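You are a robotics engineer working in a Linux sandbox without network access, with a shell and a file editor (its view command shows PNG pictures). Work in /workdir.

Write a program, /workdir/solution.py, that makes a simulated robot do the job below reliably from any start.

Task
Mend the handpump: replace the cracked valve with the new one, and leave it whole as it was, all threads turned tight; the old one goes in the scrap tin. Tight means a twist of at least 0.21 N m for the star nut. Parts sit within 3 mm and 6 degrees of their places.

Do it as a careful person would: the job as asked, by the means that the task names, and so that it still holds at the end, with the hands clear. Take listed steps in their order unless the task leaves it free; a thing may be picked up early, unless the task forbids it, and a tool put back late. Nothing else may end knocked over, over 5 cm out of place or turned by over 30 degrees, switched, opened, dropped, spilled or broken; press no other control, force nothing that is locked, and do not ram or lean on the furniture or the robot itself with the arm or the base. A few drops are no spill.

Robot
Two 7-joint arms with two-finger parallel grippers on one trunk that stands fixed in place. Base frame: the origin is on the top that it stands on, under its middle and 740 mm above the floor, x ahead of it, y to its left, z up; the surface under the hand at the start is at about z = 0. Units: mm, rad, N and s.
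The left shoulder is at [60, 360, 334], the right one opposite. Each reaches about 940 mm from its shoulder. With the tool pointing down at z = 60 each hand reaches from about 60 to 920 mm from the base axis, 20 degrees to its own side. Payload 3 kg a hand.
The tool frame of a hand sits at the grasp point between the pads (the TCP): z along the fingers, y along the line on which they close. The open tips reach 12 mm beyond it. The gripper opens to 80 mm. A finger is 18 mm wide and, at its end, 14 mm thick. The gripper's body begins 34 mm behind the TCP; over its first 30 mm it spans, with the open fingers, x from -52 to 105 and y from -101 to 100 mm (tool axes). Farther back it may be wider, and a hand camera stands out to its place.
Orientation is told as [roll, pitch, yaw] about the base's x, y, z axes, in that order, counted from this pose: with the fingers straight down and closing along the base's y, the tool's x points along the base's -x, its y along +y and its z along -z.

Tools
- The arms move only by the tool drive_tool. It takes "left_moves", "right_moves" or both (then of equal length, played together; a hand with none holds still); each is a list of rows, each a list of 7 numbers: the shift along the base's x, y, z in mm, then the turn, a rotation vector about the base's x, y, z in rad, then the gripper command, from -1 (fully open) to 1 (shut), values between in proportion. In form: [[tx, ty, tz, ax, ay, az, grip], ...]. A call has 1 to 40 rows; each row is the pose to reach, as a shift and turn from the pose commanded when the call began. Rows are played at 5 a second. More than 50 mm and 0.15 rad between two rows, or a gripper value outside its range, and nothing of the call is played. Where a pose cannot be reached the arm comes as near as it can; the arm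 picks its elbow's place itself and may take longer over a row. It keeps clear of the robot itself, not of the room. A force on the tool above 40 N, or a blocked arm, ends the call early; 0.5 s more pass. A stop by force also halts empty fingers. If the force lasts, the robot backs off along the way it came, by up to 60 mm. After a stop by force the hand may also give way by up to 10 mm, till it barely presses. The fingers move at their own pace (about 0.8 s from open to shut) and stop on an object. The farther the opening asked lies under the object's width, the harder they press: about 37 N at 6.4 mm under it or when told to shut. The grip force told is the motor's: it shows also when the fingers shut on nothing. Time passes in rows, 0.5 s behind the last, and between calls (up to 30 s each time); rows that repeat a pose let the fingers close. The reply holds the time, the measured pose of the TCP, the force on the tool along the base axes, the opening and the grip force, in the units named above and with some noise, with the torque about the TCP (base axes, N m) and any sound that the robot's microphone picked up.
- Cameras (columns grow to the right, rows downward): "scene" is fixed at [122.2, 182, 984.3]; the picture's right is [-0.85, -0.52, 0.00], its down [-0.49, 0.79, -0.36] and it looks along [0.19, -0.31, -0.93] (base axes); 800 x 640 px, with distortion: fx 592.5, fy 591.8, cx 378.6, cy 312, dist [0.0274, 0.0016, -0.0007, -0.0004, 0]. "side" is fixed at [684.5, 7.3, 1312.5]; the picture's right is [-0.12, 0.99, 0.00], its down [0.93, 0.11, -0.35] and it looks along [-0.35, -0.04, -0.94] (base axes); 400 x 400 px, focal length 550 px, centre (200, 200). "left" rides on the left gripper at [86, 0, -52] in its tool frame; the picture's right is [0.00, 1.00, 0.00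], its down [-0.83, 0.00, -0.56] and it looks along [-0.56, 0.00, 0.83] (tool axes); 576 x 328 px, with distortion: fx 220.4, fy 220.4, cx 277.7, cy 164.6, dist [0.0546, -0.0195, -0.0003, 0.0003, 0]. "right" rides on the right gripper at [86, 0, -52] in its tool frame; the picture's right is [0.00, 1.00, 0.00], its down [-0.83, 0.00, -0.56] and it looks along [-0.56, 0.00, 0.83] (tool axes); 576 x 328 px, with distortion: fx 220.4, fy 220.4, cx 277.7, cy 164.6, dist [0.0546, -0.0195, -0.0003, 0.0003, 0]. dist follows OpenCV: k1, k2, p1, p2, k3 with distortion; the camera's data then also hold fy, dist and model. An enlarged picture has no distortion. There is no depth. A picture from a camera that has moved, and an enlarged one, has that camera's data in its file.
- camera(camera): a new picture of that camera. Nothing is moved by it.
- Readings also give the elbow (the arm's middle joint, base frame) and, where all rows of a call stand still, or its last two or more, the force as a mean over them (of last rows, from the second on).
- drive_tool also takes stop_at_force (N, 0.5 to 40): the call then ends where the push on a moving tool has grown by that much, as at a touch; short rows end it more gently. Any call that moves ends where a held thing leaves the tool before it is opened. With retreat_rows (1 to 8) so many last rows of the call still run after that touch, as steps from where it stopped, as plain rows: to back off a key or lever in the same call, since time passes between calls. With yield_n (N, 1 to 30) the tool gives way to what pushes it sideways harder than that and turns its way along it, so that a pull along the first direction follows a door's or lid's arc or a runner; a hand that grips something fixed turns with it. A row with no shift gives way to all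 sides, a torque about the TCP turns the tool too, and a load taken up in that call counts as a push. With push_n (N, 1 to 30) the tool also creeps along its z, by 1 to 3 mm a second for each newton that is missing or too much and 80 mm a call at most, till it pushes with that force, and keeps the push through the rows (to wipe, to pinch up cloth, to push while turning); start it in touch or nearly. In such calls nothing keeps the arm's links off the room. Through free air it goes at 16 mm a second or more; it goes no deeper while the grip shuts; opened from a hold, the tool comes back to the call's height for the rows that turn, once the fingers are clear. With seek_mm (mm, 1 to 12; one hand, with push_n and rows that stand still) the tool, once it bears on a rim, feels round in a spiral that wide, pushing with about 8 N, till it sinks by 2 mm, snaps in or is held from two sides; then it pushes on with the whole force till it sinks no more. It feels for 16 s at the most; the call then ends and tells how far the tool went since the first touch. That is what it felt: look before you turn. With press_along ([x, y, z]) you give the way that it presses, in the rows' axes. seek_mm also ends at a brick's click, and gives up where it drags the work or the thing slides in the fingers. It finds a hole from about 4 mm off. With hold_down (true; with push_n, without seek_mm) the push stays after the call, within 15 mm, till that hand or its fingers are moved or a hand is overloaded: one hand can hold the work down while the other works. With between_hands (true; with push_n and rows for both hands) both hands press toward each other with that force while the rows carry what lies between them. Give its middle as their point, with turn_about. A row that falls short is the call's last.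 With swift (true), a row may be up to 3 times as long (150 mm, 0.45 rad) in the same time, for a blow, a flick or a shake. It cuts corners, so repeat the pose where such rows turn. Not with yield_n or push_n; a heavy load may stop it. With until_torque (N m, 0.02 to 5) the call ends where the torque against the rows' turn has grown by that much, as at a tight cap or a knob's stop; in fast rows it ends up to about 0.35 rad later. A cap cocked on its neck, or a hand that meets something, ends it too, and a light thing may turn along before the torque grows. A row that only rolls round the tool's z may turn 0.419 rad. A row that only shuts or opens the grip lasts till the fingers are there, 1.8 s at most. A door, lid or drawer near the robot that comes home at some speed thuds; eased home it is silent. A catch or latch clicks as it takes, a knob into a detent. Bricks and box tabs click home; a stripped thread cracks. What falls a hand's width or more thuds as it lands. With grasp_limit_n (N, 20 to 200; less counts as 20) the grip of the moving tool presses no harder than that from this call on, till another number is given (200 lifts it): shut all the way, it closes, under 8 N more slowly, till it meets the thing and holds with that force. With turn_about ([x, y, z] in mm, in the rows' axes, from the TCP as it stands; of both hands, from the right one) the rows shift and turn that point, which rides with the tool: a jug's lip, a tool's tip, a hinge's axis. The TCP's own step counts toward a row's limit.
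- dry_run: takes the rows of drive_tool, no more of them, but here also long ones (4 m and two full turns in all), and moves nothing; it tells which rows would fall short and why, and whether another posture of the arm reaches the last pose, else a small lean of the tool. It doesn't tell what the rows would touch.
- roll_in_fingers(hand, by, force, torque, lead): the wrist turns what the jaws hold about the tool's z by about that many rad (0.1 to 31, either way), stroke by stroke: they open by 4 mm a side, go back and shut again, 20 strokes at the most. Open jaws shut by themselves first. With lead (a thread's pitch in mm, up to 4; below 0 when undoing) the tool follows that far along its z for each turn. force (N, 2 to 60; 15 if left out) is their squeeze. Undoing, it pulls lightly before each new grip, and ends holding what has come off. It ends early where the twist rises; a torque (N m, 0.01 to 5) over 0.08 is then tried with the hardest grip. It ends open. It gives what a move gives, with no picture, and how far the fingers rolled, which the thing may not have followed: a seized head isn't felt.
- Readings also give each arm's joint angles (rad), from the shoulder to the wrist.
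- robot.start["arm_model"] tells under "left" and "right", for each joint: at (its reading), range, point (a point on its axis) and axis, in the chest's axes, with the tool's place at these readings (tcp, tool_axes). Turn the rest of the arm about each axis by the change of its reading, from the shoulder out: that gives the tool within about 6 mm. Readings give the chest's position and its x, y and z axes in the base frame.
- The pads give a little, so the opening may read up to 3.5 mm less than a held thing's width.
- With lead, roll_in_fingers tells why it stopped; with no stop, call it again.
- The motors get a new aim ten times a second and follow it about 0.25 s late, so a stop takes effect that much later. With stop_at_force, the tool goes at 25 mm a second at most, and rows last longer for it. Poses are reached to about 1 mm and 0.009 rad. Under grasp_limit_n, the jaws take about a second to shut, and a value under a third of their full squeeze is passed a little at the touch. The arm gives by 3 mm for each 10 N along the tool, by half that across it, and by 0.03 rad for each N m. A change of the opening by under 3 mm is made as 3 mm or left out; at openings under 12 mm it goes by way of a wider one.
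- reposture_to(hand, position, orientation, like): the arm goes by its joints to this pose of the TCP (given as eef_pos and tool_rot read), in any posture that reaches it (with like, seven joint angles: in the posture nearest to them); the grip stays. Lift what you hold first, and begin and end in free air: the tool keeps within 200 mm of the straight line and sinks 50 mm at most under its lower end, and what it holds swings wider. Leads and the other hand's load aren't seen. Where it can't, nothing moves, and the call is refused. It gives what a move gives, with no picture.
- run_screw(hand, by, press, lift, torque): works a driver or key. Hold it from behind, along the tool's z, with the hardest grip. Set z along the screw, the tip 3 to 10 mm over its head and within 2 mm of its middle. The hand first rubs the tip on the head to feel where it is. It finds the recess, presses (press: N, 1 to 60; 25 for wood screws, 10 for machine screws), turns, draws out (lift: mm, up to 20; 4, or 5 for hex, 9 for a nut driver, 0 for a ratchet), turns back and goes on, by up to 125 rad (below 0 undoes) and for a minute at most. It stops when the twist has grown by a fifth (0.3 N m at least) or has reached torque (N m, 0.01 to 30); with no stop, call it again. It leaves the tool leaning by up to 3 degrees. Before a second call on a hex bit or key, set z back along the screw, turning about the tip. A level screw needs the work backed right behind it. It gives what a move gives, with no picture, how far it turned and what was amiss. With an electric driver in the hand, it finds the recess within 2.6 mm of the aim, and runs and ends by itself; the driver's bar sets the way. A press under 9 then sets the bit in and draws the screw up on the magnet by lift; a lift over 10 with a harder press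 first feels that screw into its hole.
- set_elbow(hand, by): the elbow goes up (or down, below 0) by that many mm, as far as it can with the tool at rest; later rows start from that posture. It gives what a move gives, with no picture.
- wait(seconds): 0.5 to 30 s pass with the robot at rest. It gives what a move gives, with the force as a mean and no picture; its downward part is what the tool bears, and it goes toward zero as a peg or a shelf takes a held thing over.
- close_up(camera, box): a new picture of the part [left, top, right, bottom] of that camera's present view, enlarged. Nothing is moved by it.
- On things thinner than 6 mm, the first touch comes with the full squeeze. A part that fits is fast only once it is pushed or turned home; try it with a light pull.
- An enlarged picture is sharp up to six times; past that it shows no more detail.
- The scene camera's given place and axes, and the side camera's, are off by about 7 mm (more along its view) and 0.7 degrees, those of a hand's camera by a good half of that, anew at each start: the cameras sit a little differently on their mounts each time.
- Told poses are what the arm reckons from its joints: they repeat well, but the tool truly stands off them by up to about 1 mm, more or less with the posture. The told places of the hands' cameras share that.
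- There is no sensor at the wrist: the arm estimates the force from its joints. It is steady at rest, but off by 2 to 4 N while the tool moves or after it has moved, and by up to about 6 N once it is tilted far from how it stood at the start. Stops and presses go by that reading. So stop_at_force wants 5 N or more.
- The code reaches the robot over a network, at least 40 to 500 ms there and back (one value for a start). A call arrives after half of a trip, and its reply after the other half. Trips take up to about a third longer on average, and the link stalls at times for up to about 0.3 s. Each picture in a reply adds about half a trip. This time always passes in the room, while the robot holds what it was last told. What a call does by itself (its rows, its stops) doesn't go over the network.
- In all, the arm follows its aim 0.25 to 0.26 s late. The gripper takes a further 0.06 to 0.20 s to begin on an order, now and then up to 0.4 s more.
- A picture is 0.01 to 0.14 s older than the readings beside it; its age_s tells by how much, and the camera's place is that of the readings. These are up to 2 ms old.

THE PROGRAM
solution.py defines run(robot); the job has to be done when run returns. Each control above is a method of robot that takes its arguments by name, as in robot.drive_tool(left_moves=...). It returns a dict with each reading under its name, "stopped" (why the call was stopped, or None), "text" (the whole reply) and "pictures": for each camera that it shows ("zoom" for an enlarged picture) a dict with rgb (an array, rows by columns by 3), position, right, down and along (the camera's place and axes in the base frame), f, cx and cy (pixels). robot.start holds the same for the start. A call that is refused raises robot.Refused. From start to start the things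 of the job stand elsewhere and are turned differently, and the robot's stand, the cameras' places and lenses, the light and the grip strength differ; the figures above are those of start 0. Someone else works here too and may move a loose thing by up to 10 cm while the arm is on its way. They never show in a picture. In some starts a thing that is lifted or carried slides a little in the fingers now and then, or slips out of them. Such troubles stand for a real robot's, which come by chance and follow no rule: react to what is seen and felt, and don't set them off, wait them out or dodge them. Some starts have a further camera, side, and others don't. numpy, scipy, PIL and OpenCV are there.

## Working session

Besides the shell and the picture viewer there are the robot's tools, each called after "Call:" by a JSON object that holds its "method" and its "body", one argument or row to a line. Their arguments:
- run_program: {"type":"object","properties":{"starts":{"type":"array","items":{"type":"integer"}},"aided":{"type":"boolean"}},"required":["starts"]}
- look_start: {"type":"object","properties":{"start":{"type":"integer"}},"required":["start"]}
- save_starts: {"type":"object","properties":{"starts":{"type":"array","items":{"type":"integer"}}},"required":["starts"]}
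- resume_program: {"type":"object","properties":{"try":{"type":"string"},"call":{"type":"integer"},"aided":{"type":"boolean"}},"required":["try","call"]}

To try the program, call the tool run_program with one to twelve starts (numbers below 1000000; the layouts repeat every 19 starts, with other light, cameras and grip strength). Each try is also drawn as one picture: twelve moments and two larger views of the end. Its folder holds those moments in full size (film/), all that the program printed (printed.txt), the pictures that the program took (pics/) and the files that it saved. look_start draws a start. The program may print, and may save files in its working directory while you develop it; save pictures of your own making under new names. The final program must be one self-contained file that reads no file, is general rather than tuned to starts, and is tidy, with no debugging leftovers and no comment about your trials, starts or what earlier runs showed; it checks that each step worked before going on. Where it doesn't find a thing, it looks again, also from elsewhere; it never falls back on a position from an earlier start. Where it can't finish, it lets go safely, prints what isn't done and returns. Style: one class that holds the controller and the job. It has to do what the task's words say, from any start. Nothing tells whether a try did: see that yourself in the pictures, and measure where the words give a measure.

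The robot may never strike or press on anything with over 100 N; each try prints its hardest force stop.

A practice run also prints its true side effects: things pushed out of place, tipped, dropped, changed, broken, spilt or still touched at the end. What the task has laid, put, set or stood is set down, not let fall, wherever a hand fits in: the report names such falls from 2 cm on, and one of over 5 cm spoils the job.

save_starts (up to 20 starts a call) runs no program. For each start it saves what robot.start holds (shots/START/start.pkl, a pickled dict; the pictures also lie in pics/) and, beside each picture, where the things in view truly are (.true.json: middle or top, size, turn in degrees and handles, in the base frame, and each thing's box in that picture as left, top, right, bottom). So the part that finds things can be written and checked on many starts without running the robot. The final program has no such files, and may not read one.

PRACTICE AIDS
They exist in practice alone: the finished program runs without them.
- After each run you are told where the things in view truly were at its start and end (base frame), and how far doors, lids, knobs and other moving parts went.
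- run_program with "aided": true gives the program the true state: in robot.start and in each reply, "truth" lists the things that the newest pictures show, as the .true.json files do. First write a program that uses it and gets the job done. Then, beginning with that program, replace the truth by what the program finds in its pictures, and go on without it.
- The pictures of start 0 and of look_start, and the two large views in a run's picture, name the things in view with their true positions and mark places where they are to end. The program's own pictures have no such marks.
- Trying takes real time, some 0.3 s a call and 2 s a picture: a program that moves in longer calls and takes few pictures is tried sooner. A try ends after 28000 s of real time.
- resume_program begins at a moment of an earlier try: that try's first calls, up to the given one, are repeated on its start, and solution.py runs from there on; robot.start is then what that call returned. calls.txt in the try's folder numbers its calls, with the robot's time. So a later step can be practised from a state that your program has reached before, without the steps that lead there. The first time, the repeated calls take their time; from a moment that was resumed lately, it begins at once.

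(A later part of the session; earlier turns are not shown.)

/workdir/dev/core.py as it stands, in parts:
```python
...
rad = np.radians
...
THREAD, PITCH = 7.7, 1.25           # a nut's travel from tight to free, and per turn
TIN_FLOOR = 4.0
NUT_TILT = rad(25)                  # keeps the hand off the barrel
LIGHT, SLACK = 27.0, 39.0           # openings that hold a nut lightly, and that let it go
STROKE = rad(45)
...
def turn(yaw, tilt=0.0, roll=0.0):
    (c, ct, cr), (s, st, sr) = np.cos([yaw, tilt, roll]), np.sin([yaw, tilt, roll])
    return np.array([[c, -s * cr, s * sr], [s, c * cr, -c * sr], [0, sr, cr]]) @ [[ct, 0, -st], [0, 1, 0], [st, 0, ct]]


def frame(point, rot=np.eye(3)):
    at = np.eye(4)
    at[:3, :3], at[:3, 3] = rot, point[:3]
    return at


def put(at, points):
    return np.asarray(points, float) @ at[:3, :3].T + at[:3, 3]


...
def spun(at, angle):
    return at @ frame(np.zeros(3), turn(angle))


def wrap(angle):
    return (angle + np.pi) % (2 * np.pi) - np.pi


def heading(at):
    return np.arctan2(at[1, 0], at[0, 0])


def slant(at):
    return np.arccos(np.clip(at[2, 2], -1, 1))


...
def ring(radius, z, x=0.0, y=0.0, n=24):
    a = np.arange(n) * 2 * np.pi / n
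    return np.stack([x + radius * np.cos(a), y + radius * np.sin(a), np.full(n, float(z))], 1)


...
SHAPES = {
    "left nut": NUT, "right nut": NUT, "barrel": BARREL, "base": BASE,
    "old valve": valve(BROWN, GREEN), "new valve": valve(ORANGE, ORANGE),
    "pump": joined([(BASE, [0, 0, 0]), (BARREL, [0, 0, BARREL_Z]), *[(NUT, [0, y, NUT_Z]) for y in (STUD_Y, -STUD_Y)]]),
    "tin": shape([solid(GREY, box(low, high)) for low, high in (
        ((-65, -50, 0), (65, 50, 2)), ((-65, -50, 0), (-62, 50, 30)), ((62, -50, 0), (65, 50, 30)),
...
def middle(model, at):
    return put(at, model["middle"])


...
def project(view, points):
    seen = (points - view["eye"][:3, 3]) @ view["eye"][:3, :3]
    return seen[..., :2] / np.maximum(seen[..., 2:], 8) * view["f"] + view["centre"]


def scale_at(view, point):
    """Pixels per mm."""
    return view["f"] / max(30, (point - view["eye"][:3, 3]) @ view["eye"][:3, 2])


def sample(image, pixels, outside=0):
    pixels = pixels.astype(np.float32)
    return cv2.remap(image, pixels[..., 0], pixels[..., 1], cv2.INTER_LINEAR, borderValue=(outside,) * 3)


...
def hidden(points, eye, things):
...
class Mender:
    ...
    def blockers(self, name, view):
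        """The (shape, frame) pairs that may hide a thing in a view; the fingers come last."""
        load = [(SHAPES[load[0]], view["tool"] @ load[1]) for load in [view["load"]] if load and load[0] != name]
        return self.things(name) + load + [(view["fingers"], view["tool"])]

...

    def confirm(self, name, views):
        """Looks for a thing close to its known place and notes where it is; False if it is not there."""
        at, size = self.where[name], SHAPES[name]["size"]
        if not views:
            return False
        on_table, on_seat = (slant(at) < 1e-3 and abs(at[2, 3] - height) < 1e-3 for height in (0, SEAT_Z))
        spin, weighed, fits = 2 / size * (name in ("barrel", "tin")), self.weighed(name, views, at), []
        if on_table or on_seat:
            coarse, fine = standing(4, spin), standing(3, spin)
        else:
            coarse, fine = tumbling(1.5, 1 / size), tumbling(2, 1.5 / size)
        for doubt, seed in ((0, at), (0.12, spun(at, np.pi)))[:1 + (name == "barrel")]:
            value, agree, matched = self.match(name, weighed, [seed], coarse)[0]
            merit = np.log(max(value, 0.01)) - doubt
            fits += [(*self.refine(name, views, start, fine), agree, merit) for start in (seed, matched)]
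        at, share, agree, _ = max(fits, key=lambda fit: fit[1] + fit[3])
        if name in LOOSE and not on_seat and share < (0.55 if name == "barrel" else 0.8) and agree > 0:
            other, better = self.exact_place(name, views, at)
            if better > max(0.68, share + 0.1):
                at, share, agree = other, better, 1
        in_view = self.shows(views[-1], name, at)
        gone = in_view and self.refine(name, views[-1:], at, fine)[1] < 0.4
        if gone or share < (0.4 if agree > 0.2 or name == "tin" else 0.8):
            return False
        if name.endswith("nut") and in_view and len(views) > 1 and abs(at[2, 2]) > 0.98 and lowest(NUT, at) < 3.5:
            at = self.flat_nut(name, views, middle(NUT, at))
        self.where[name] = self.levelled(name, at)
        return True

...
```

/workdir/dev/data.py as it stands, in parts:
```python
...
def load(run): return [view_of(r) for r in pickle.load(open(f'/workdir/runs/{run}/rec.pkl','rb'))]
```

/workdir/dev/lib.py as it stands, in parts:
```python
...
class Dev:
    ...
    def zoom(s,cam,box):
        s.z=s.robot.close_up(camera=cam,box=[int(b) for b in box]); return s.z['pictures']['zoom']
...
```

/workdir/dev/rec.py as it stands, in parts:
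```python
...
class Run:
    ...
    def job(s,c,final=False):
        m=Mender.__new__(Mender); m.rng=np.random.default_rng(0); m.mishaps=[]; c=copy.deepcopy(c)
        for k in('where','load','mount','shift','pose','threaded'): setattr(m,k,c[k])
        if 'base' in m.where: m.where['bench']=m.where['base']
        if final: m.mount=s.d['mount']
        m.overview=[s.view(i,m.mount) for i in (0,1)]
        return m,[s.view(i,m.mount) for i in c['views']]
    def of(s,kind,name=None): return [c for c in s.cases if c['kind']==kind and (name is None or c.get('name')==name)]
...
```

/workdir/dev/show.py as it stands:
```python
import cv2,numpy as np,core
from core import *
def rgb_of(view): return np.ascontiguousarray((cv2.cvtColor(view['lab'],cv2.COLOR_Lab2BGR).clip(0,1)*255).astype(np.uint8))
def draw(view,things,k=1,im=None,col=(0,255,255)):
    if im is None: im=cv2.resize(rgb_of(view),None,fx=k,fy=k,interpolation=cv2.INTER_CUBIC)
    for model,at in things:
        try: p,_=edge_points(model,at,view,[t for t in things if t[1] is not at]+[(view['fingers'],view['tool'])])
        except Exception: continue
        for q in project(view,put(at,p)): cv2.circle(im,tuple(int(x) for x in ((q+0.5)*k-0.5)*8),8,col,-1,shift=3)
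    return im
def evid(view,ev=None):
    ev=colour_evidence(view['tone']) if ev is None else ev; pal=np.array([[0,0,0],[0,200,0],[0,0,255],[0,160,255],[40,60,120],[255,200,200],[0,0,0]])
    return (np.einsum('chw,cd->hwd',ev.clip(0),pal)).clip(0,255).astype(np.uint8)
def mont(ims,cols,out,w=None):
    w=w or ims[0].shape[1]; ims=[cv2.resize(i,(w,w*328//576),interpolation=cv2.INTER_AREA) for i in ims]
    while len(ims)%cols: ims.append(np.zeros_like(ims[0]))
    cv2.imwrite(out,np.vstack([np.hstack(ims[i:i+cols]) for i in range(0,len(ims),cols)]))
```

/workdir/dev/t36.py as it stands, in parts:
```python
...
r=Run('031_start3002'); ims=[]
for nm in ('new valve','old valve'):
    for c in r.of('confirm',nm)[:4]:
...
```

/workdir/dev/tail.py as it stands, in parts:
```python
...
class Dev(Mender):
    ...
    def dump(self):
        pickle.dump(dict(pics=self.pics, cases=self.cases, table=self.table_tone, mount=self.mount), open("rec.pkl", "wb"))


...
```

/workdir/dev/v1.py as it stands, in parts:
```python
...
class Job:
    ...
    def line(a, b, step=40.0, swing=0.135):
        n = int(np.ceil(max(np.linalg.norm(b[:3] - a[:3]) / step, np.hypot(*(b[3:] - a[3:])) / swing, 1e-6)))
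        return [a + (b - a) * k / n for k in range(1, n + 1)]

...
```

View /workdir/start0/pics/000_scene.png

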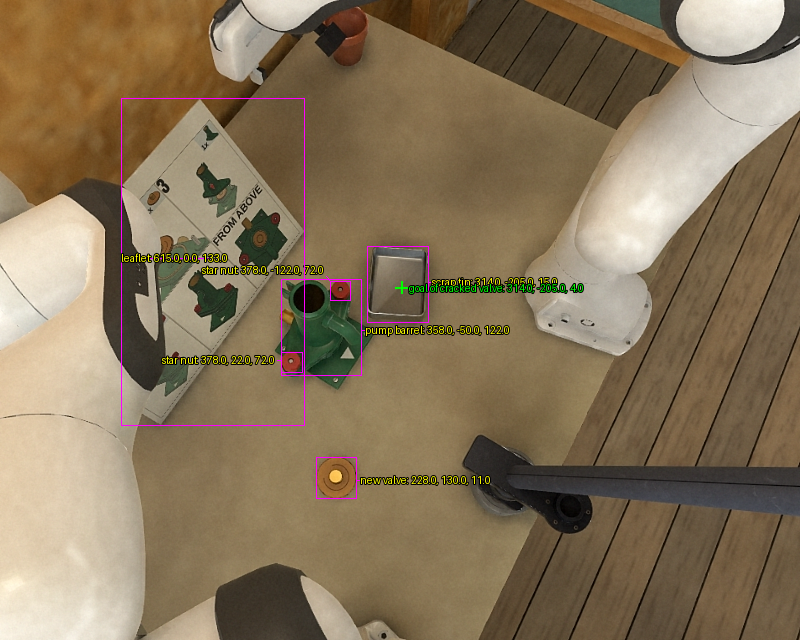

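```bash
cd /workdir; ls pics | head; ls runs | head -20; ls runs/00*/pics 2>/dev/null | head -60; ls /workdir/dev/*.png /tmp/*.png 2>/dev/null | head -50
```

```text
a.png
b.png
m0.png
m12.png
m18.png
m6.png
002_start5
003_start5
004_start5
005_start5
006_start5
007_start5
008_start2
011_start14
011_start2
011_start5
011_start6
012_start14
012_start2
012_start5
012_start6
013_start100
013_start101
013_start102
013_start103
013_start104
runs/002_start5/pics:
000_left.json
000_left.png
000_right.json
000_right.png
000_scene.json
000_scene.png
000_side.json
000_side.png
001_zoom.json
001_zoom.png
002_zoom.json
002_zoom.png
003_zoom.json
003_zoom.png
004_zoom.json
004_zoom.png
005_zoom.json
005_zoom.png
006_scene.json
006_scene.png

runs/003_start5/pics:
000_left.json
000_left.png
000_right.json
000_right.png
000_scene.json
000_scene.png
000_side.json
000_side.png
008_left.json
008_left.png
009_zoom.json
009_zoom.png
010_zoom.json
010_zoom.png
013_zoom.json
013_zoom.png
014_zoom.json
014_zoom.png
018_left.json
018_left.png
019_zoom.json
019_zoom.png
021_left.json
021_left.png
022_zoom.json
022_zoom.png

runs/004_start5/pics:
000_left.json
000_left.png
000_right.json
000_right.png
000_scene.json
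000_scene.png
000_side.json
000_side.png
006_left.json
/tmp/a.png
/tmp/m.png
/workdir/dev/valves.png
```

```bash
cd /workdir/runs; python - <<'E'
import cv2,glob,numpy as np
fs=sorted(glob.glob('002_start5/pics/*zoom.png'))+sorted(glob.glob('003_start5/pics/*zoom.png'))
ims=[cv2.imread(f) for f in fs]; print([(f[-22:],i.shape) for f,i in zip(fs,ims)])
ims=[cv2.resize(i,(400,300)) for i in ims][:12]
while len(ims)%4: ims.append(ims[0]*0)
cv2.imwrite('/tmp/m.png',np.vstack([np.hstack(ims[k:k+4]) for k in range(0,len(ims),4)]))
E
```

```text
[('art5/pics/001_zoom.png', (640, 800, 3)), ('art5/pics/002_zoom.png', (640, 800, 3)), ('art5/pics/003_zoom.png', (640, 800, 3)), ('art5/pics/004_zoom.png', (640, 800, 3)), ('art5/pics/005_zoom.png', (326, 576, 3)), ('art5/pics/009_zoom.png', (326, 576, 3)), ('art5/pics/010_zoom.png', (326, 576, 3)), ('art5/pics/013_zoom.png', (326, 576, 3)), ('art5/pics/014_zoom.png', (326, 576, 3)), ('art5/pics/019_zoom.png', (326, 576, 3)), ('art5/pics/022_zoom.png', (326, 576, 3))]
```

View /tmp/m.png

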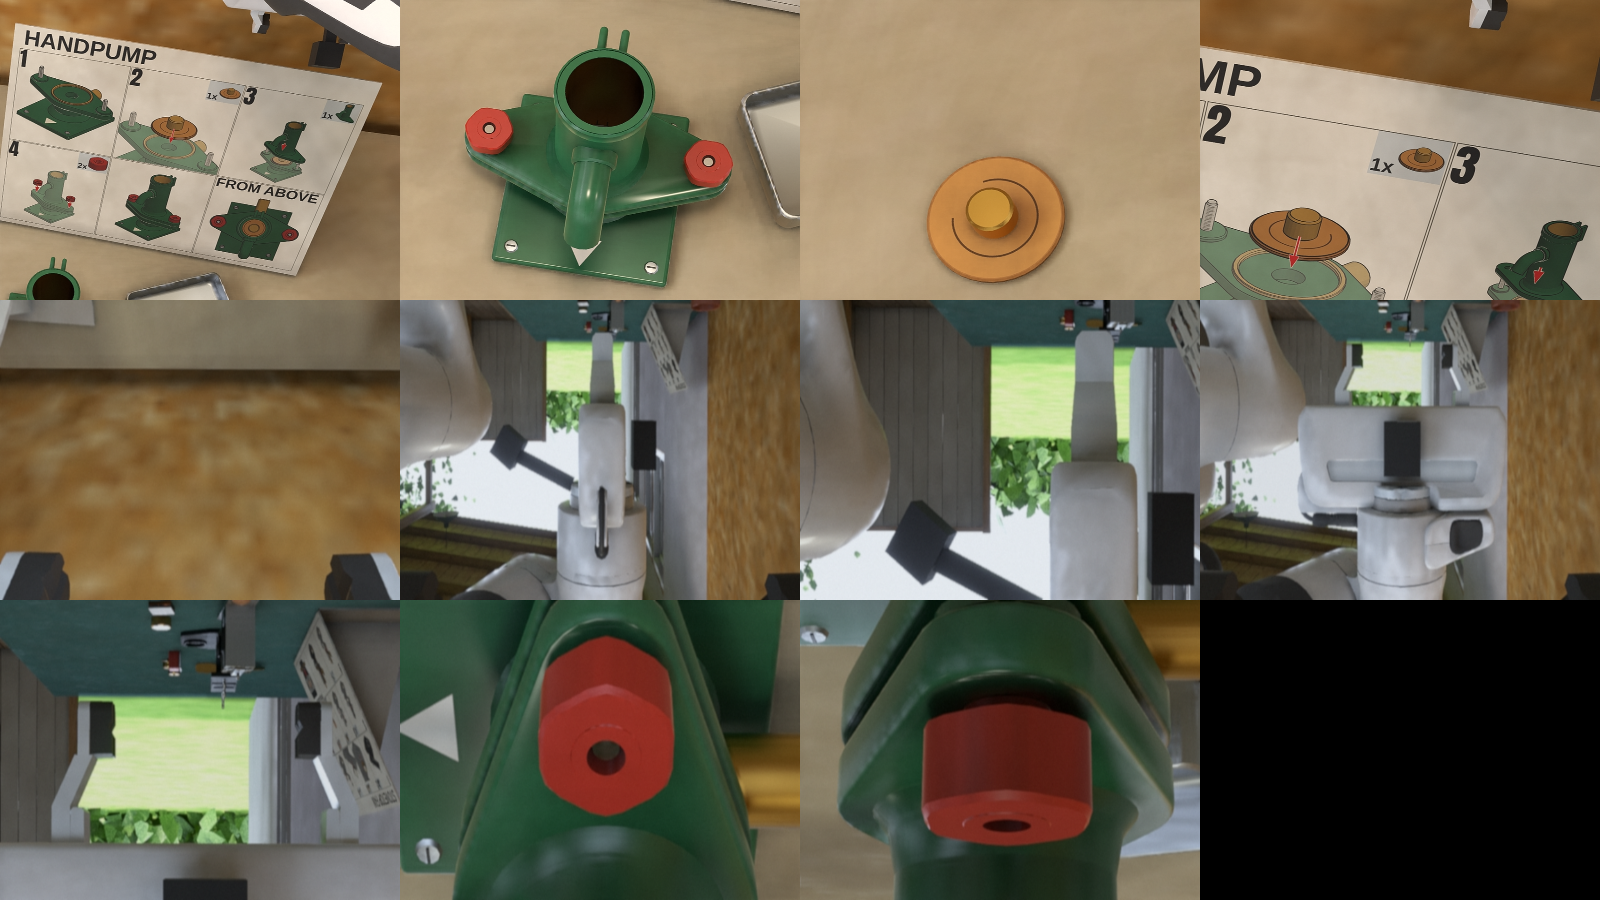

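```bash
cd /workdir/dev; cat > t37.py <<'E'
from rec import *
import glob,os
rows=[];prof=[]
for d in sorted(glob.glob('/workdir/runs/032_*')):
    r=Run(os.path.basename(d))
    for c in r.of('confirm','new valve')+r.of('confirm','old valve'):
        if not c['out'][0] or slant(c['out'][1])>0: continue
        m,views=r.job(c); at=c['out'][1]; v=views[-1]
        T=[t for t in v['truth'] if t['name']==('new valve' if c['name']=='new valve' else 'cracked valve')]
        if not T or T[0]['tilt']>2: continue
        at=frame(at[:3,3],turn(rad(T[0]['yaw']+90)))
        pts=np.array([put(at,ring(q,3.2,n=360)) for q in np.arange(10,34,0.25)])
        im=sample(v['tone'],project(v,pts))[:,:,2]
        hid=hidden(pts.reshape(-1,3)+[0,0,.3],v['eye'][:3,3],[(SHAPES[c['name']],at)]+m.blockers(c['name'],v)).reshape(im.shape)
        im=im-np.median(im[~hid]); im[hid]=np.nan
        (prof if c['name']=='new valve' else rows).append(im)
print(len(prof),len(rows))
import warnings; warnings.simplefilter('ignore')
out=[]
for P in (prof,rows):
    M=np.nanmedian(np.array(P),0); out.append(M)
M=out[0]; line=M[:,90:270].mean(1); k=np.nanargmin(line[10:70])+10; print('radius',10+k/4, line[k-6:k+7].round(2))
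p=M[k]-(M[k-8]+M[k+8])/2; print([(a,round(p[a],2)) for a in range(40,70,2)],[(a-360,round(p[a],2)) for a in range(290,320,2)])
cv2.imwrite('/tmp/m.png',cv2.resize(np.nan_to_num(np.vstack(out+prof[:6])*200+128).clip(0,255).astype(np.uint8),None,fx=3,fy=1.3))
E
OMP_NUM_THREADS=1 python t37.py
```

```text
59 33
radius 19.5 [-0.04 -0.04 -0.06 -0.1  -0.21 -0.35 -0.45 -0.42 -0.35 -0.23 -0.11 -0.05 -0.02]
[(40, np.float32(-0.28)), (42, np.float32(-0.21)), (44, np.float32(-0.23)), (46, np.float32(-0.24)), (48, np.float32(-0.21)), (50, np.float32(-0.2)), (52, np.float32(-0.24)), (54, np.float32(-0.22)), (56, np.float32(-0.23)), (58, np.float32(-0.2)), (60, np.float32(-0.2)), (62, np.float32(-0.22)), (64, np.float32(-0.23)), (66, np.float32(-0.25)), (68, np.float32(-0.25))] [(-70, np.float32(-0.33)), (-68, np.float32(-0.33)), (-66, np.float32(-0.37)), (-64, np.float32(-0.37)), (-62, np.float32(-0.36)), (-60, np.float32(-0.36)), (-58, np.float32(-0.38)), (-56, np.float32(-0.38)), (-54, np.float32(-0.35)), (-52, np.float32(-0.34)), (-50, np.float32(-0.36)), (-48, np.float32(-0.32)), (-46, np.float32(-0.36)), (-44, np.float32(-0.33)), (-42, np.float32(-0.37))]
```

View /tmp/m.png

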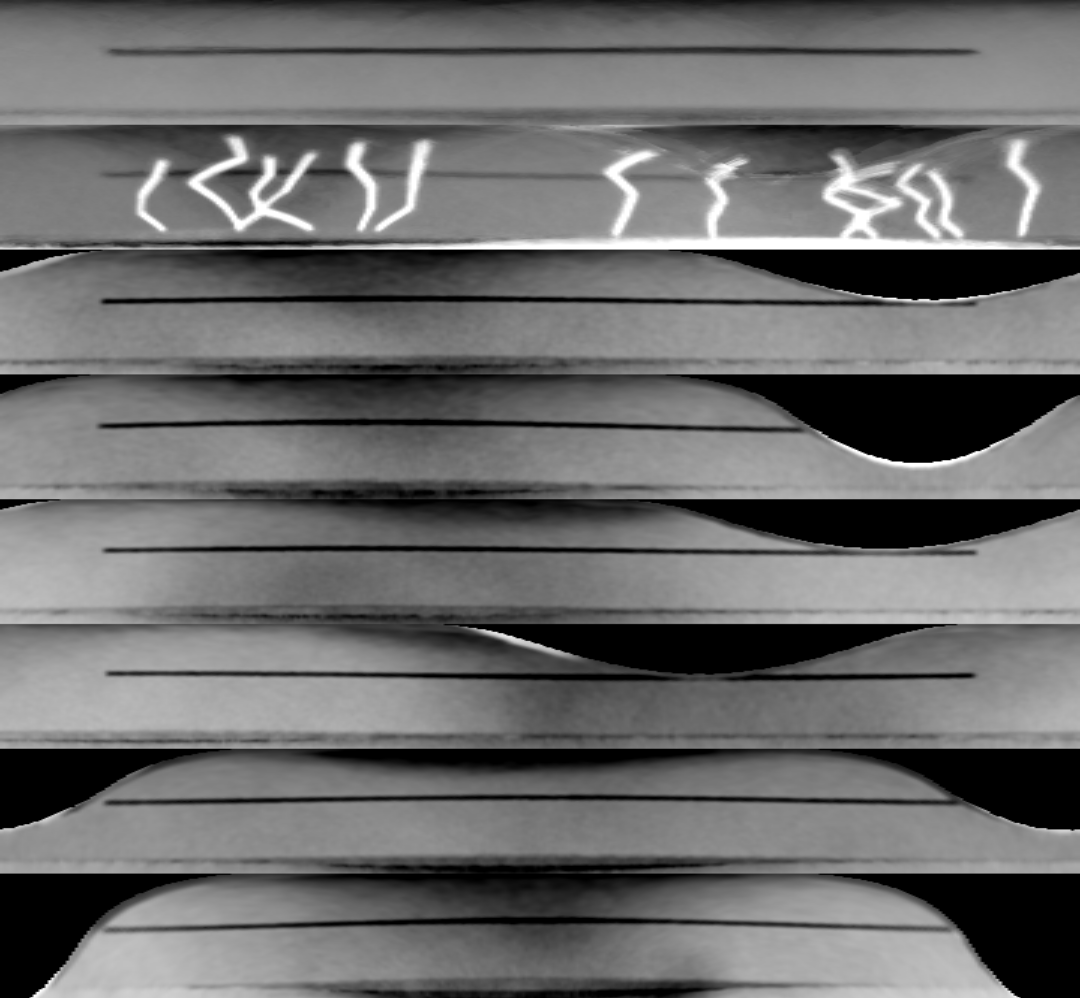

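```bash
cd /workdir/dev; python - <<'E'
s=open('core.py').read()
s=s.replace('''TIN_FLOOR = 4.0
''','''TIN_FLOOR = 4.0
FLAP, HINGE = 19.7, 35              # the radius of the cut in a valve, and the degrees to each side that it leaves whole
''')
s=s.replace('''    def confirm(self, name, views):
''','''    def hinged(self, name, views, at):
        """The new valve's frame, spun so that its x axis points to the hinge of its flap, as far as the views tell."""
        if name != "new valve":
            return at
        rings, cut = np.array([put(at, ring(FLAP + off, 3.3, n=360)) for off in np.linspace(-2, 2, 17)]), np.zeros(360)
        for view in views:
            eye, light = view["eye"][:3, 3], sample(view["tone"], project(view, rings), np.nan)[..., 2]
            depth = np.minimum(light[:3].max(0), light[-3:].max(0)) - light[3:-3].min(0)
            seen = ~hidden(np.vstack(rings[::8]), eye, [(SHAPES[name], at)] + self.blockers(name, view)).reshape(3, -1).any(0)
            if (eye - at[:3, 3]) @ at[:3, 2] > 0.35 * np.linalg.norm(eye - at[:3, 3]):
                cut += seen * np.nan_to_num(np.clip(depth / 0.15 - 1, -1, 1))
        spins = np.arange(-180, 180)
        misfit = [cut[np.arange(spin - HINGE, spin + HINGE + 1) % 360].sum() + 0.1 * min(abs(spin), 40) for spin in spins]
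        return spun(at, rad(spins[np.argmin(misfit)]))

    def confirm(self, name, views):
''')
open('core.py','w').write(s)
E
cat > t38.py <<'E'
from rec import *
import glob,os,sys,collections
res=collections.defaultdict(list); rng=np.random.default_rng(0); name='new valve'
for d in sorted(sum((glob.glob(f'/workdir/runs/{p}_*') for p in sys.argv[1:]),[])):
    try: r=Run(os.path.basename(d))
    except Exception: continue
    for c in r.cases:
        if c['kind']=='load':
            if c['load'][c['hand']][0]!=name or 'out' not in c: continue
        elif c.get('name')!=name or c['kind'] not in('confirm','exact') or 'out' not in c: continue
        if not c['views']: continue
        m,views=r.job(c); v=views[-1]
        if c['kind']=='confirm':
            if not c['out'][0]: continue
            at=c['out'][1]
        elif c['kind']=='exact':
            if c['out'][1]<0.68: continue
            at=c['out'][0]
        else: at=v['tool']@c['out']
        T=[t for t in v['truth'] if t['name']==name]
        if not T or T[0]['tilt']>5 or slant(at)>0.15 or np.linalg.norm(middle(SHAPES[name],at)-T[0]['centre'])>6: continue
        true=spun(at,wrap(rad(T[0]['yaw']+90)-heading(at)))
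        e=[np.degrees(wrap(heading(m.hinged(name,views,spun(true,rad(off))))-heading(true))) for off in (0,8,-8,rng.uniform(60,300))]
        kind=c['kind']+(str(len(views)) if c['kind']!='load' else '')+('seat' if c['kind']=='confirm' and at[2,3]>40 else '')
        res[kind].append(e)
        if abs(e[0])>3.5 or (c['kind']!='load' and max(map(abs,e))>8.5): print(r.name,c['call'],kind,np.round(e),flush=True)
for k,v in sorted(res.items()):
    v=np.abs(v); print(k,len(v),'median',np.median(v,0).round(1),'90%',np.quantile(v,0.9,0).round(1),'max',v.max(0).round(1))
E
(OMP_NUM_THREADS=1 python t38.py 032 > a1.txt 2>&1 & OMP_NUM_THREADS=1 python t38.py 029 025 > a2.txt 2>&1; wait); cat a1.txt a2.txt
```

```text
032_start2002 353 exact2 [4. 4. 4. 3.]
032_start2002 401 confirm1 [ -1.  -1.  -8. -11.]
032_start2002 403 confirm2 [  0.   1. -11. -12.]
032_start2008 278 exact1 [  0.   8.  -8. -59.]
032_start2008 313 load [4. 5. 4. 5.]
032_start2009 299 exact2 [-102. -102. -102. -101.]
032_start2015 22 exact2 [-136. -136. -136. -136.]
032_start2017 406 load [-4. -4. -4. -5.]
032_start2017 468 load [4. 4. 4. 4.]
032_start2019 322 load [73. 73. 73. 73.]
032_start2019 407 load [-25.   8. -25. -25.]
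confirm1 27 median [1.  1.  2.  1.7] 90% [2.  2.  2.  2.4] max [ 2.   3.   8.  10.9]
confirm2 24 median [1.  1.5 2.  1.6] 90% [2.  2.  2.7 2.7] max [ 3.   3.  11.  11.5]
confirm2seat 8 median [2.  2.  2.  2.2] 90% [3.  3.  3.  2.8] max [3.  3.  3.  2.9]
exact1 13 median [1.  1.  2.  1.9] 90% [2.  2.8 2.8 3. ] max [ 2.   8.   8.  59.3]
exact2 19 median [1.  1.  1.  1.7] 90% [23.6 26.  23.6 23. ] max [136.  136.  136.  135.6]
exact4 1 median [0.  0.  0.  0.2] 90% [0.  0.  0.  0.2] max [0.  0.  0.  0.2]
load 30 median [2.  4.  4.  4.4] 90% [ 4.   8.  23.1 78.3] max [73.  73.  73.  88.9]
025_start2007 542 confirm1 [-4. -4. -4. -4.]
025_start2007 607 load [-5. -5. -6. -6.]
025_start2007 610 load [-6. -6. -6. -6.]
025_start2014 434 load [4. 4. 4. 3.]
025_start2015 20 exact2 [4. 5. 4. 4.]
025_start2019 247 load [-6. -6. -7. -6.]
029_start2006 28 exact4 [-8. -8. -8. -8.]
029_start2008 351 exact1 [  0.   8.  -8. -73.]
029_start2014 411 load [-4. -4. -5. -4.]
029_start2017 355 load [-4. -4. -4. -4.]
confirm1 56 median [1.5 2.  2.  1.6] 90% [2.  2.  2.  2.5] max [4.  4.  4.  3.6]
confirm1seat 4 median [1. 1. 1. 1.] 90% [1.7 1.7 1.7 1.4] max [2.  2.  2.  1.6]
confirm2 49 median [2.  2.  2.  1.6] 90% [2.  2.  2.  2.5] max [2.  3.  2.  2.9]
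confirm2seat 19 median [1.  1.  1.  1.6] 90% [2.  2.  2.  2.4] max [3.  3.  3.  3.1]
exact1 25 median [0.  1.  1.  1.1] 90% [1.  2.  2.  2.3] max [ 1.   8.   8.  73.5]
exact2 36 median [0.  1.  1.  0.6] 90% [2.  2.  2.  2.3] max [4.  5.  4.  4.1]
exact3 3 median [3.  3.  3.  2.5] 90% [3.  3.  3.  2.8] max [3.  3.  3.  2.8]
exact4 3 median [0.  0.  1.  0.7] 90% [6.4 6.4 6.6 6.6] max [8. 8. 8. 8.]
load 54 median [2.  3.  3.  3.3] 90% [ 3.7  8.   8.  71.1] max [  6.   13.   20.  105.9]
```

```bash
cd /workdir/dev; cat > t39.py <<'E'
from rec import *
import glob,os,sys,collections
name='new valve'; rows=[]
for d in sorted(sum((glob.glob(f'/workdir/runs/{p}_*') for p in sys.argv[1:]),[])):
    try: r=Run(os.path.basename(d))
    except Exception: continue
    line=[]
    for c in r.cases:
        if not c.get('views') or 'out' not in c: continue
        if c['kind']=='load' and c['load'][c['hand']][0]==name or c['kind']=='confirm' and c['name']==name and c['out'][0]:
            p=r.pics[c['views'][-1]]; T=[t for t in p['truth'] if t['name']==name]
            if not T or T[0]['tilt']>5: line.append('x'); continue
            yaw=np.arctan2(-p['tool'][0,1],p['tool'][1,1])
            rel=np.degrees(wrap(rad(T[0]['yaw']+90)-yaw))
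            if c['kind']=='load': line.append('L%.0f'%rel); continue
            m,views=r.job(c); at=c['out'][1]
            if slant(at)>0.1: continue
            true=spun(at,wrap(rad(T[0]['yaw']+90)-heading(at)))
            e=np.degrees(wrap(heading(m.hinged(name,views,spun(true,rad(5))))-heading(true)))
            line.append('%.0f(%+.0f)'%(rel,e)); rows.append((rel,e,T[0]['yaw']))
    print(r.name,*line,flush=True)
R=np.array(rows)
for a in range(-180,180,30):
    k=(R[:,0]>=a)&(R[:,0]<a+30)
    if k.any(): print(a,k.sum(),R[k,1].mean().round(1),R[k,1].std().round(1))
print(R[R[:,2]>0,1].mean(),R[R[:,2]<0,1].mean())
E
OMP_NUM_THREADS=1 python t39.py 032 029 025
```

```text
025_start2002 x x x x x x x x x x x x x x x x x x x x x x x x x
025_start2003
025_start2004
025_start2006
025_start2007 53(-2) 53(-2) L53 94(-4) 94(-2) L94 -123(+1) -123(+1) x x L-128 -128(+2) 67(+1) L67 L67 69(+1) 69(+2) L69 L69 70(-2)
025_start2008
025_start2009
025_start2014 -68(+2) -68(+2) L-68 -38(+2) -38(+2) -42(+2) -42(+2) -39(+2) -39(+2) -37(+2) -37(+2) -37(+2) -36(+2) -51(+2) -51(+2) -42(+2) -42(+2) -51(+2) -51(+3) -44(+2) -44(+2) -50(+2) -50(+2) -107(+1) -107(+1) L-107
025_start2015
025_start2017 x x x x x x x x x x x
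025_start2019 -49(+2) -49(+2) L-49 122(-1) 123(-1) L123 114(-1) 114(-1) L114 L114 113(-1)
025_start2020
029_start2002 54(-2) 53(-2) L54 70(+0) 11(-2) 130(+0) -34(+2) -35(+2) L-35 41(-2) 42(-2) L41 L44 44(-2)
029_start2003
029_start2004 139(-1) 139(-1) L140 -26(+2) -26(+2) L-26 x x x x 20(-1) 20(-1) L20 L20 20(-1)
029_start2006 -19(+2) -19(+2) L-19 102(-1) 102(-1) L102 -10(-1) -12(-1) -8(-1) 1(+1) 1(+0) L1 L1 2(-1)
029_start2007 -14(+2) -15(+2) L-14 150(+0) 150(+0) L150 137(+0) 137(+0) x L136 136(-1)
029_start2008 89(-1) 89(-2) L89 -120(+1) -119(+0) 102(-1) 102(-1) L102 60(-2) 59(-2) L60 L60 60(-1)
029_start2009 -8(+2) -8(+2) L-8 156(-1) 155(-1) L156 x x x x 168(+1) -146(+0) -146(+0) L-146 L-146 -146(+1)
029_start2014 -76(+2) -76(+2) L-76 -48(+2) -108(+2) -108(+2) L-108 x x x L81 80(-1)
029_start2015 61(-2) 61(-2) L61 -138(+1) -140(+3) 60(-2) 60(-2) L61 x x x x -7(+2) -7(+1) L-7 L-7 -7(+2)
029_start2017 67(-2) 67(-2) L67 x x x x x x x 73(+2) 114(+0) 114(-1) L114 L114 114(+0)
029_start2019 -28(+2) -28(+2) L-28 141(+0) 141(-1) L141 -66(+2) -66(+2) L-66 L-67 -67(+2)
029_start2020 19(-2) 19(-2) L19 106(+0) 106(-1) L106 -117(+2) -117(+1) L-117 L-117 -117(+1)
032_start2002 51(-2) 52(-3) L52 63(-2) 124(+0) 4(-1) 4(+1) -58(+3) -58(+3) L-58 x x x L38 39(-3)
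032_start2003
032_start2004
032_start2006 -30(+2) -29(+2) L-30 152(+0) 152(+0) L152 -19(-2) -19(-2) -22(+2) -22(-2) L-22 L-22 -21(+2)
032_start2007 57(-1) 57(-2) L57 -108(+1) -108(+1) L-108 -109(+0) -109(+1) x x x L-105 -105(+1)
032_start2008 90(-1) 90(-1) L90 -115(+1) -114(+1) L-114 -83(+1) -84(+1) L-84 L-84 -83(+2)
032_start2009 -6(+3) -6(+2) L-6 129(-1) 129(-1) L129 x x x x x x x x -32(+2) -32(+2) L-32 L-32 -32(+3)
032_start2014
032_start2015 127(-1) 127(-1) L127 -73(+1) -73(+1) L-72 x x x L45
032_start2017 70(-2) 70(+2) L70 x x x -96(+1) -96(+2) L-96 L-95 -96(+1)
032_start2019 -21(+2) -21(+2) L-21 161(+0) 161(+0) L161 x x x x -115(+0) -18(+2) -18(+2) L-18 L-18 -18(+3)
032_start2020 17(-2) 17(-2) L17 x x x x L127 127(-1)
-150 8 1.1 0.9
-120 20 1.0 0.6
-90 12 1.7 0.5
-60 30 2.1 0.3
-30 30 1.3 1.5
0 13 -1.0 1.0
30 15 -2.0 0.5
60 19 -0.8 1.5
90 15 -1.1 0.9
120 16 -0.7 0.5
150 9 -0.1 0.6
-0.18292682926829032 0.790476190476191
```

```bash
cd /workdir/dev; cat > t40.py <<'E'
from rec import *
import glob,os,sys,collections
name='new valve'; cases=[]
for d in sorted(sum((glob.glob(f'/workdir/runs/{p}_*') for p in sys.argv[1:]),[])):
    try: r=Run(os.path.basename(d))
    except Exception: continue
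    for c in r.cases:
        if c.get('name')!=name or c['kind'] not in('confirm','exact') or 'out' not in c or not c['views']: continue
        if c['kind']=='confirm' and not c['out'][0] or c['kind']=='exact' and c['out'][1]<0.68: continue
        at=c['out'][c['kind']=='confirm']
        T=[t for t in r.pics[c['views'][-1]]['truth'] if t['name']==name]
        if not T or T[0]['tilt']>5 or slant(at)>0.15 or np.linalg.norm(middle(SHAPES[name],at)-T[0]['centre'])>6: continue
        m,views=r.job(c); true=spun(at,wrap(rad(T[0]['yaw']+90)-heading(at))); per=[]
        for view in views:
            rings=np.array([put(true, ring(FLAP + off, 3.3, n=360)) for off in np.linspace(-2, 2, 17)])
            eye, light = view["eye"][:3, 3], sample(view["tone"], project(view, rings), np.nan)[..., 2]
            seen = ~hidden(np.vstack(rings[::8]), eye, [(SHAPES[name], true)] + m.blockers(name, view)).reshape(3, -1).any(0)
            per.append((light,seen,(eye - at[:3, 3]) @ at[:3, 2]/np.linalg.norm(eye - at[:3, 3]),scale_at(view,at[:3,3])))
        cases.append((r.name,c['call'],c['kind'],per))
pickle.dump(cases,open('hinge.pkl','wb')); print(len(cases))
E
OMP_NUM_THREADS=1 python t40.py 032 029 025 024; cat > t41.py <<'E'
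import pickle,numpy as np,itertools,warnings
warnings.simplefilter('ignore')
cases=pickle.load(open('hinge.pkl','rb'))
def est(per,H,thr,off,rel=None):
    cut=np.zeros(360)
    for light,seen,c,s in per:
        depth=np.minimum(light[:3].max(0), light[-3:].max(0)) - light[3:-3].min(0)
        seen=seen&np.isfinite(depth)
        if c>0.35 and seen.any():
            t=thr if rel is None else max(thr,rel*np.median(depth[seen]))
            cut+=seen*np.nan_to_num(np.clip(depth/t-1,-1,1))
    sp=np.arange(-180,180); win=np.convolve(np.tile(cut,3),np.ones(2*H+1),'same')[360:720]
    mis=win[(sp+off)%360]+0.1*np.minimum(abs(sp),40)
    return (sp[mis.argmin()]+off+180)%360-180
for H,(thr,rel) in itertools.product((33,34,35),((0.15,None),(0.25,None),(0.04,0.5),(0.04,0.6))):
    out=[]
    for kind in('confirm','exact'):
        e=np.abs([[est(p,H,thr,off,rel) for off in (0,6,-6,100)] for _,_,k,p in cases if k==kind])
        out.append('%s mean %s >3: %s >10: %s'%(kind,e.mean(0).round(1),(e>3).sum(0),(e>10).sum(0)))
    print(H,thr,rel,*out)
for k in('confirm','exact'):
    d=[np.nanmedian((np.minimum(l[:3].max(0), l[-3:].max(0)) - l[3:-3].min(0))[s]) for _,_,kk,p in cases if kk==k for l,s,_,_ in p if s.any()]
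    g=[np.nanmedian((np.minimum(l[:3].max(0), l[-3:].max(0)) - l[3:-3].min(0))[np.r_[0:25,335:360]][s[np.r_[0:25,335:360]]]) for _,_,kk,p in cases if kk==k for l,s,_,_ in p if s.any()]
    print(k,len(d),np.nanquantile(d,[0,.02,.1,.5,.9]).round(2),np.nanquantile(g,[0.1,.5,.9,.98,1]).round(2))
E
python t41.py
```

```text
346
33 0.15 None confirm mean [0.6 0.8 0.8 0.8] >3: [5 6 7 7] >10: [0 0 0 1] exact mean [3.3 3.6 3.6 5.2] >3: [15 20 17 19] >10: [2 2 2 5]
33 0.25 None confirm mean [0.7 0.9 1.  1.1] >3: [10 12 14 15] >10: [0 0 1 2] exact mean [4.9 5.2 5.3 6.9] >3: [21 26 24 25] >10: [3 3 3 6]
33 0.04 0.5 confirm mean [0.8 1.  1.1 1. ] >3: [12 14 15 15] >10: [0 0 1 1] exact mean [3.8 3.9 4.1 7. ] >3: [21 26 22 25] >10: [4 3 4 6]
33 0.04 0.6 confirm mean [0.9 1.1 1.2 1.2] >3: [15 16 17 17] >10: [0 0 0 1] exact mean [5.4 5.5 5.7 7.2] >3: [23 26 25 26] >10: [5 4 5 6]
34 0.15 None confirm mean [0.9 1.  1.  1. ] >3: [1 1 2 2] >10: [0 0 0 1] exact mean [3.2 3.5 3.5 5.1] >3: [ 7 11 11 11] >10: [2 2 2 5]
34 0.25 None confirm mean [0.8 0.9 1.  1. ] >3: [3 4 9 7] >10: [0 0 1 2] exact mean [4.8 5.  5.1 6.7] >3: [11 15 18 16] >10: [3 3 3 6]
34 0.04 0.5 confirm mean [0.8 0.9 0.9 0.9] >3: [3 4 8 5] >10: [0 0 1 1] exact mean [5.3 5.3 5.4 6.8] >3: [13 17 16 16] >10: [5 4 5 6]
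34 0.04 0.6 confirm mean [0.7 0.8 0.8 0.8] >3: [7 9 9 8] >10: [0 0 1 1] exact mean [5.3 5.4 5.5 6.9] >3: [17 22 19 20] >10: [5 4 5 6]
35 0.15 None confirm mean [1.3 1.4 1.4 1.4] >3: [1 1 3 2] >10: [0 0 0 0] exact mean [3.1 3.6 3.5 5.1] >3: [ 7 10 10 10] >10: [2 2 2 5]
35 0.25 None confirm mean [1.1 1.2 1.3 1.3] >3: [1 1 4 3] >10: [0 0 1 2] exact mean [4.7 4.9 4.9 6.5] >3: [ 9 11 12 11] >10: [3 3 3 6]
35 0.04 0.5 confirm mean [1.1 1.2 1.2 1.3] >3: [1 1 4 2] >10: [0 0 1 1] exact mean [5.2 5.2 5.3 6.7] >3: [10 11 12 11] >10: [5 4 5 6]
35 0.04 0.6 confirm mean [1.  1.1 1.1 1.1] >3: [1 1 3 2] >10: [0 0 1 1] exact mean [5.2 5.2 5.4 6.8] >3: [11 12 12 12] >10: [5 4 5 6]
confirm 363 [0.34 0.39 0.44 0.55 0.66] [-0.01 -0.    0.01  0.03  0.06]
exact 190 [-0.03 -0.01 -0.01  0.42  0.55] [-0.01 -0.    0.    0.02  0.21]
```

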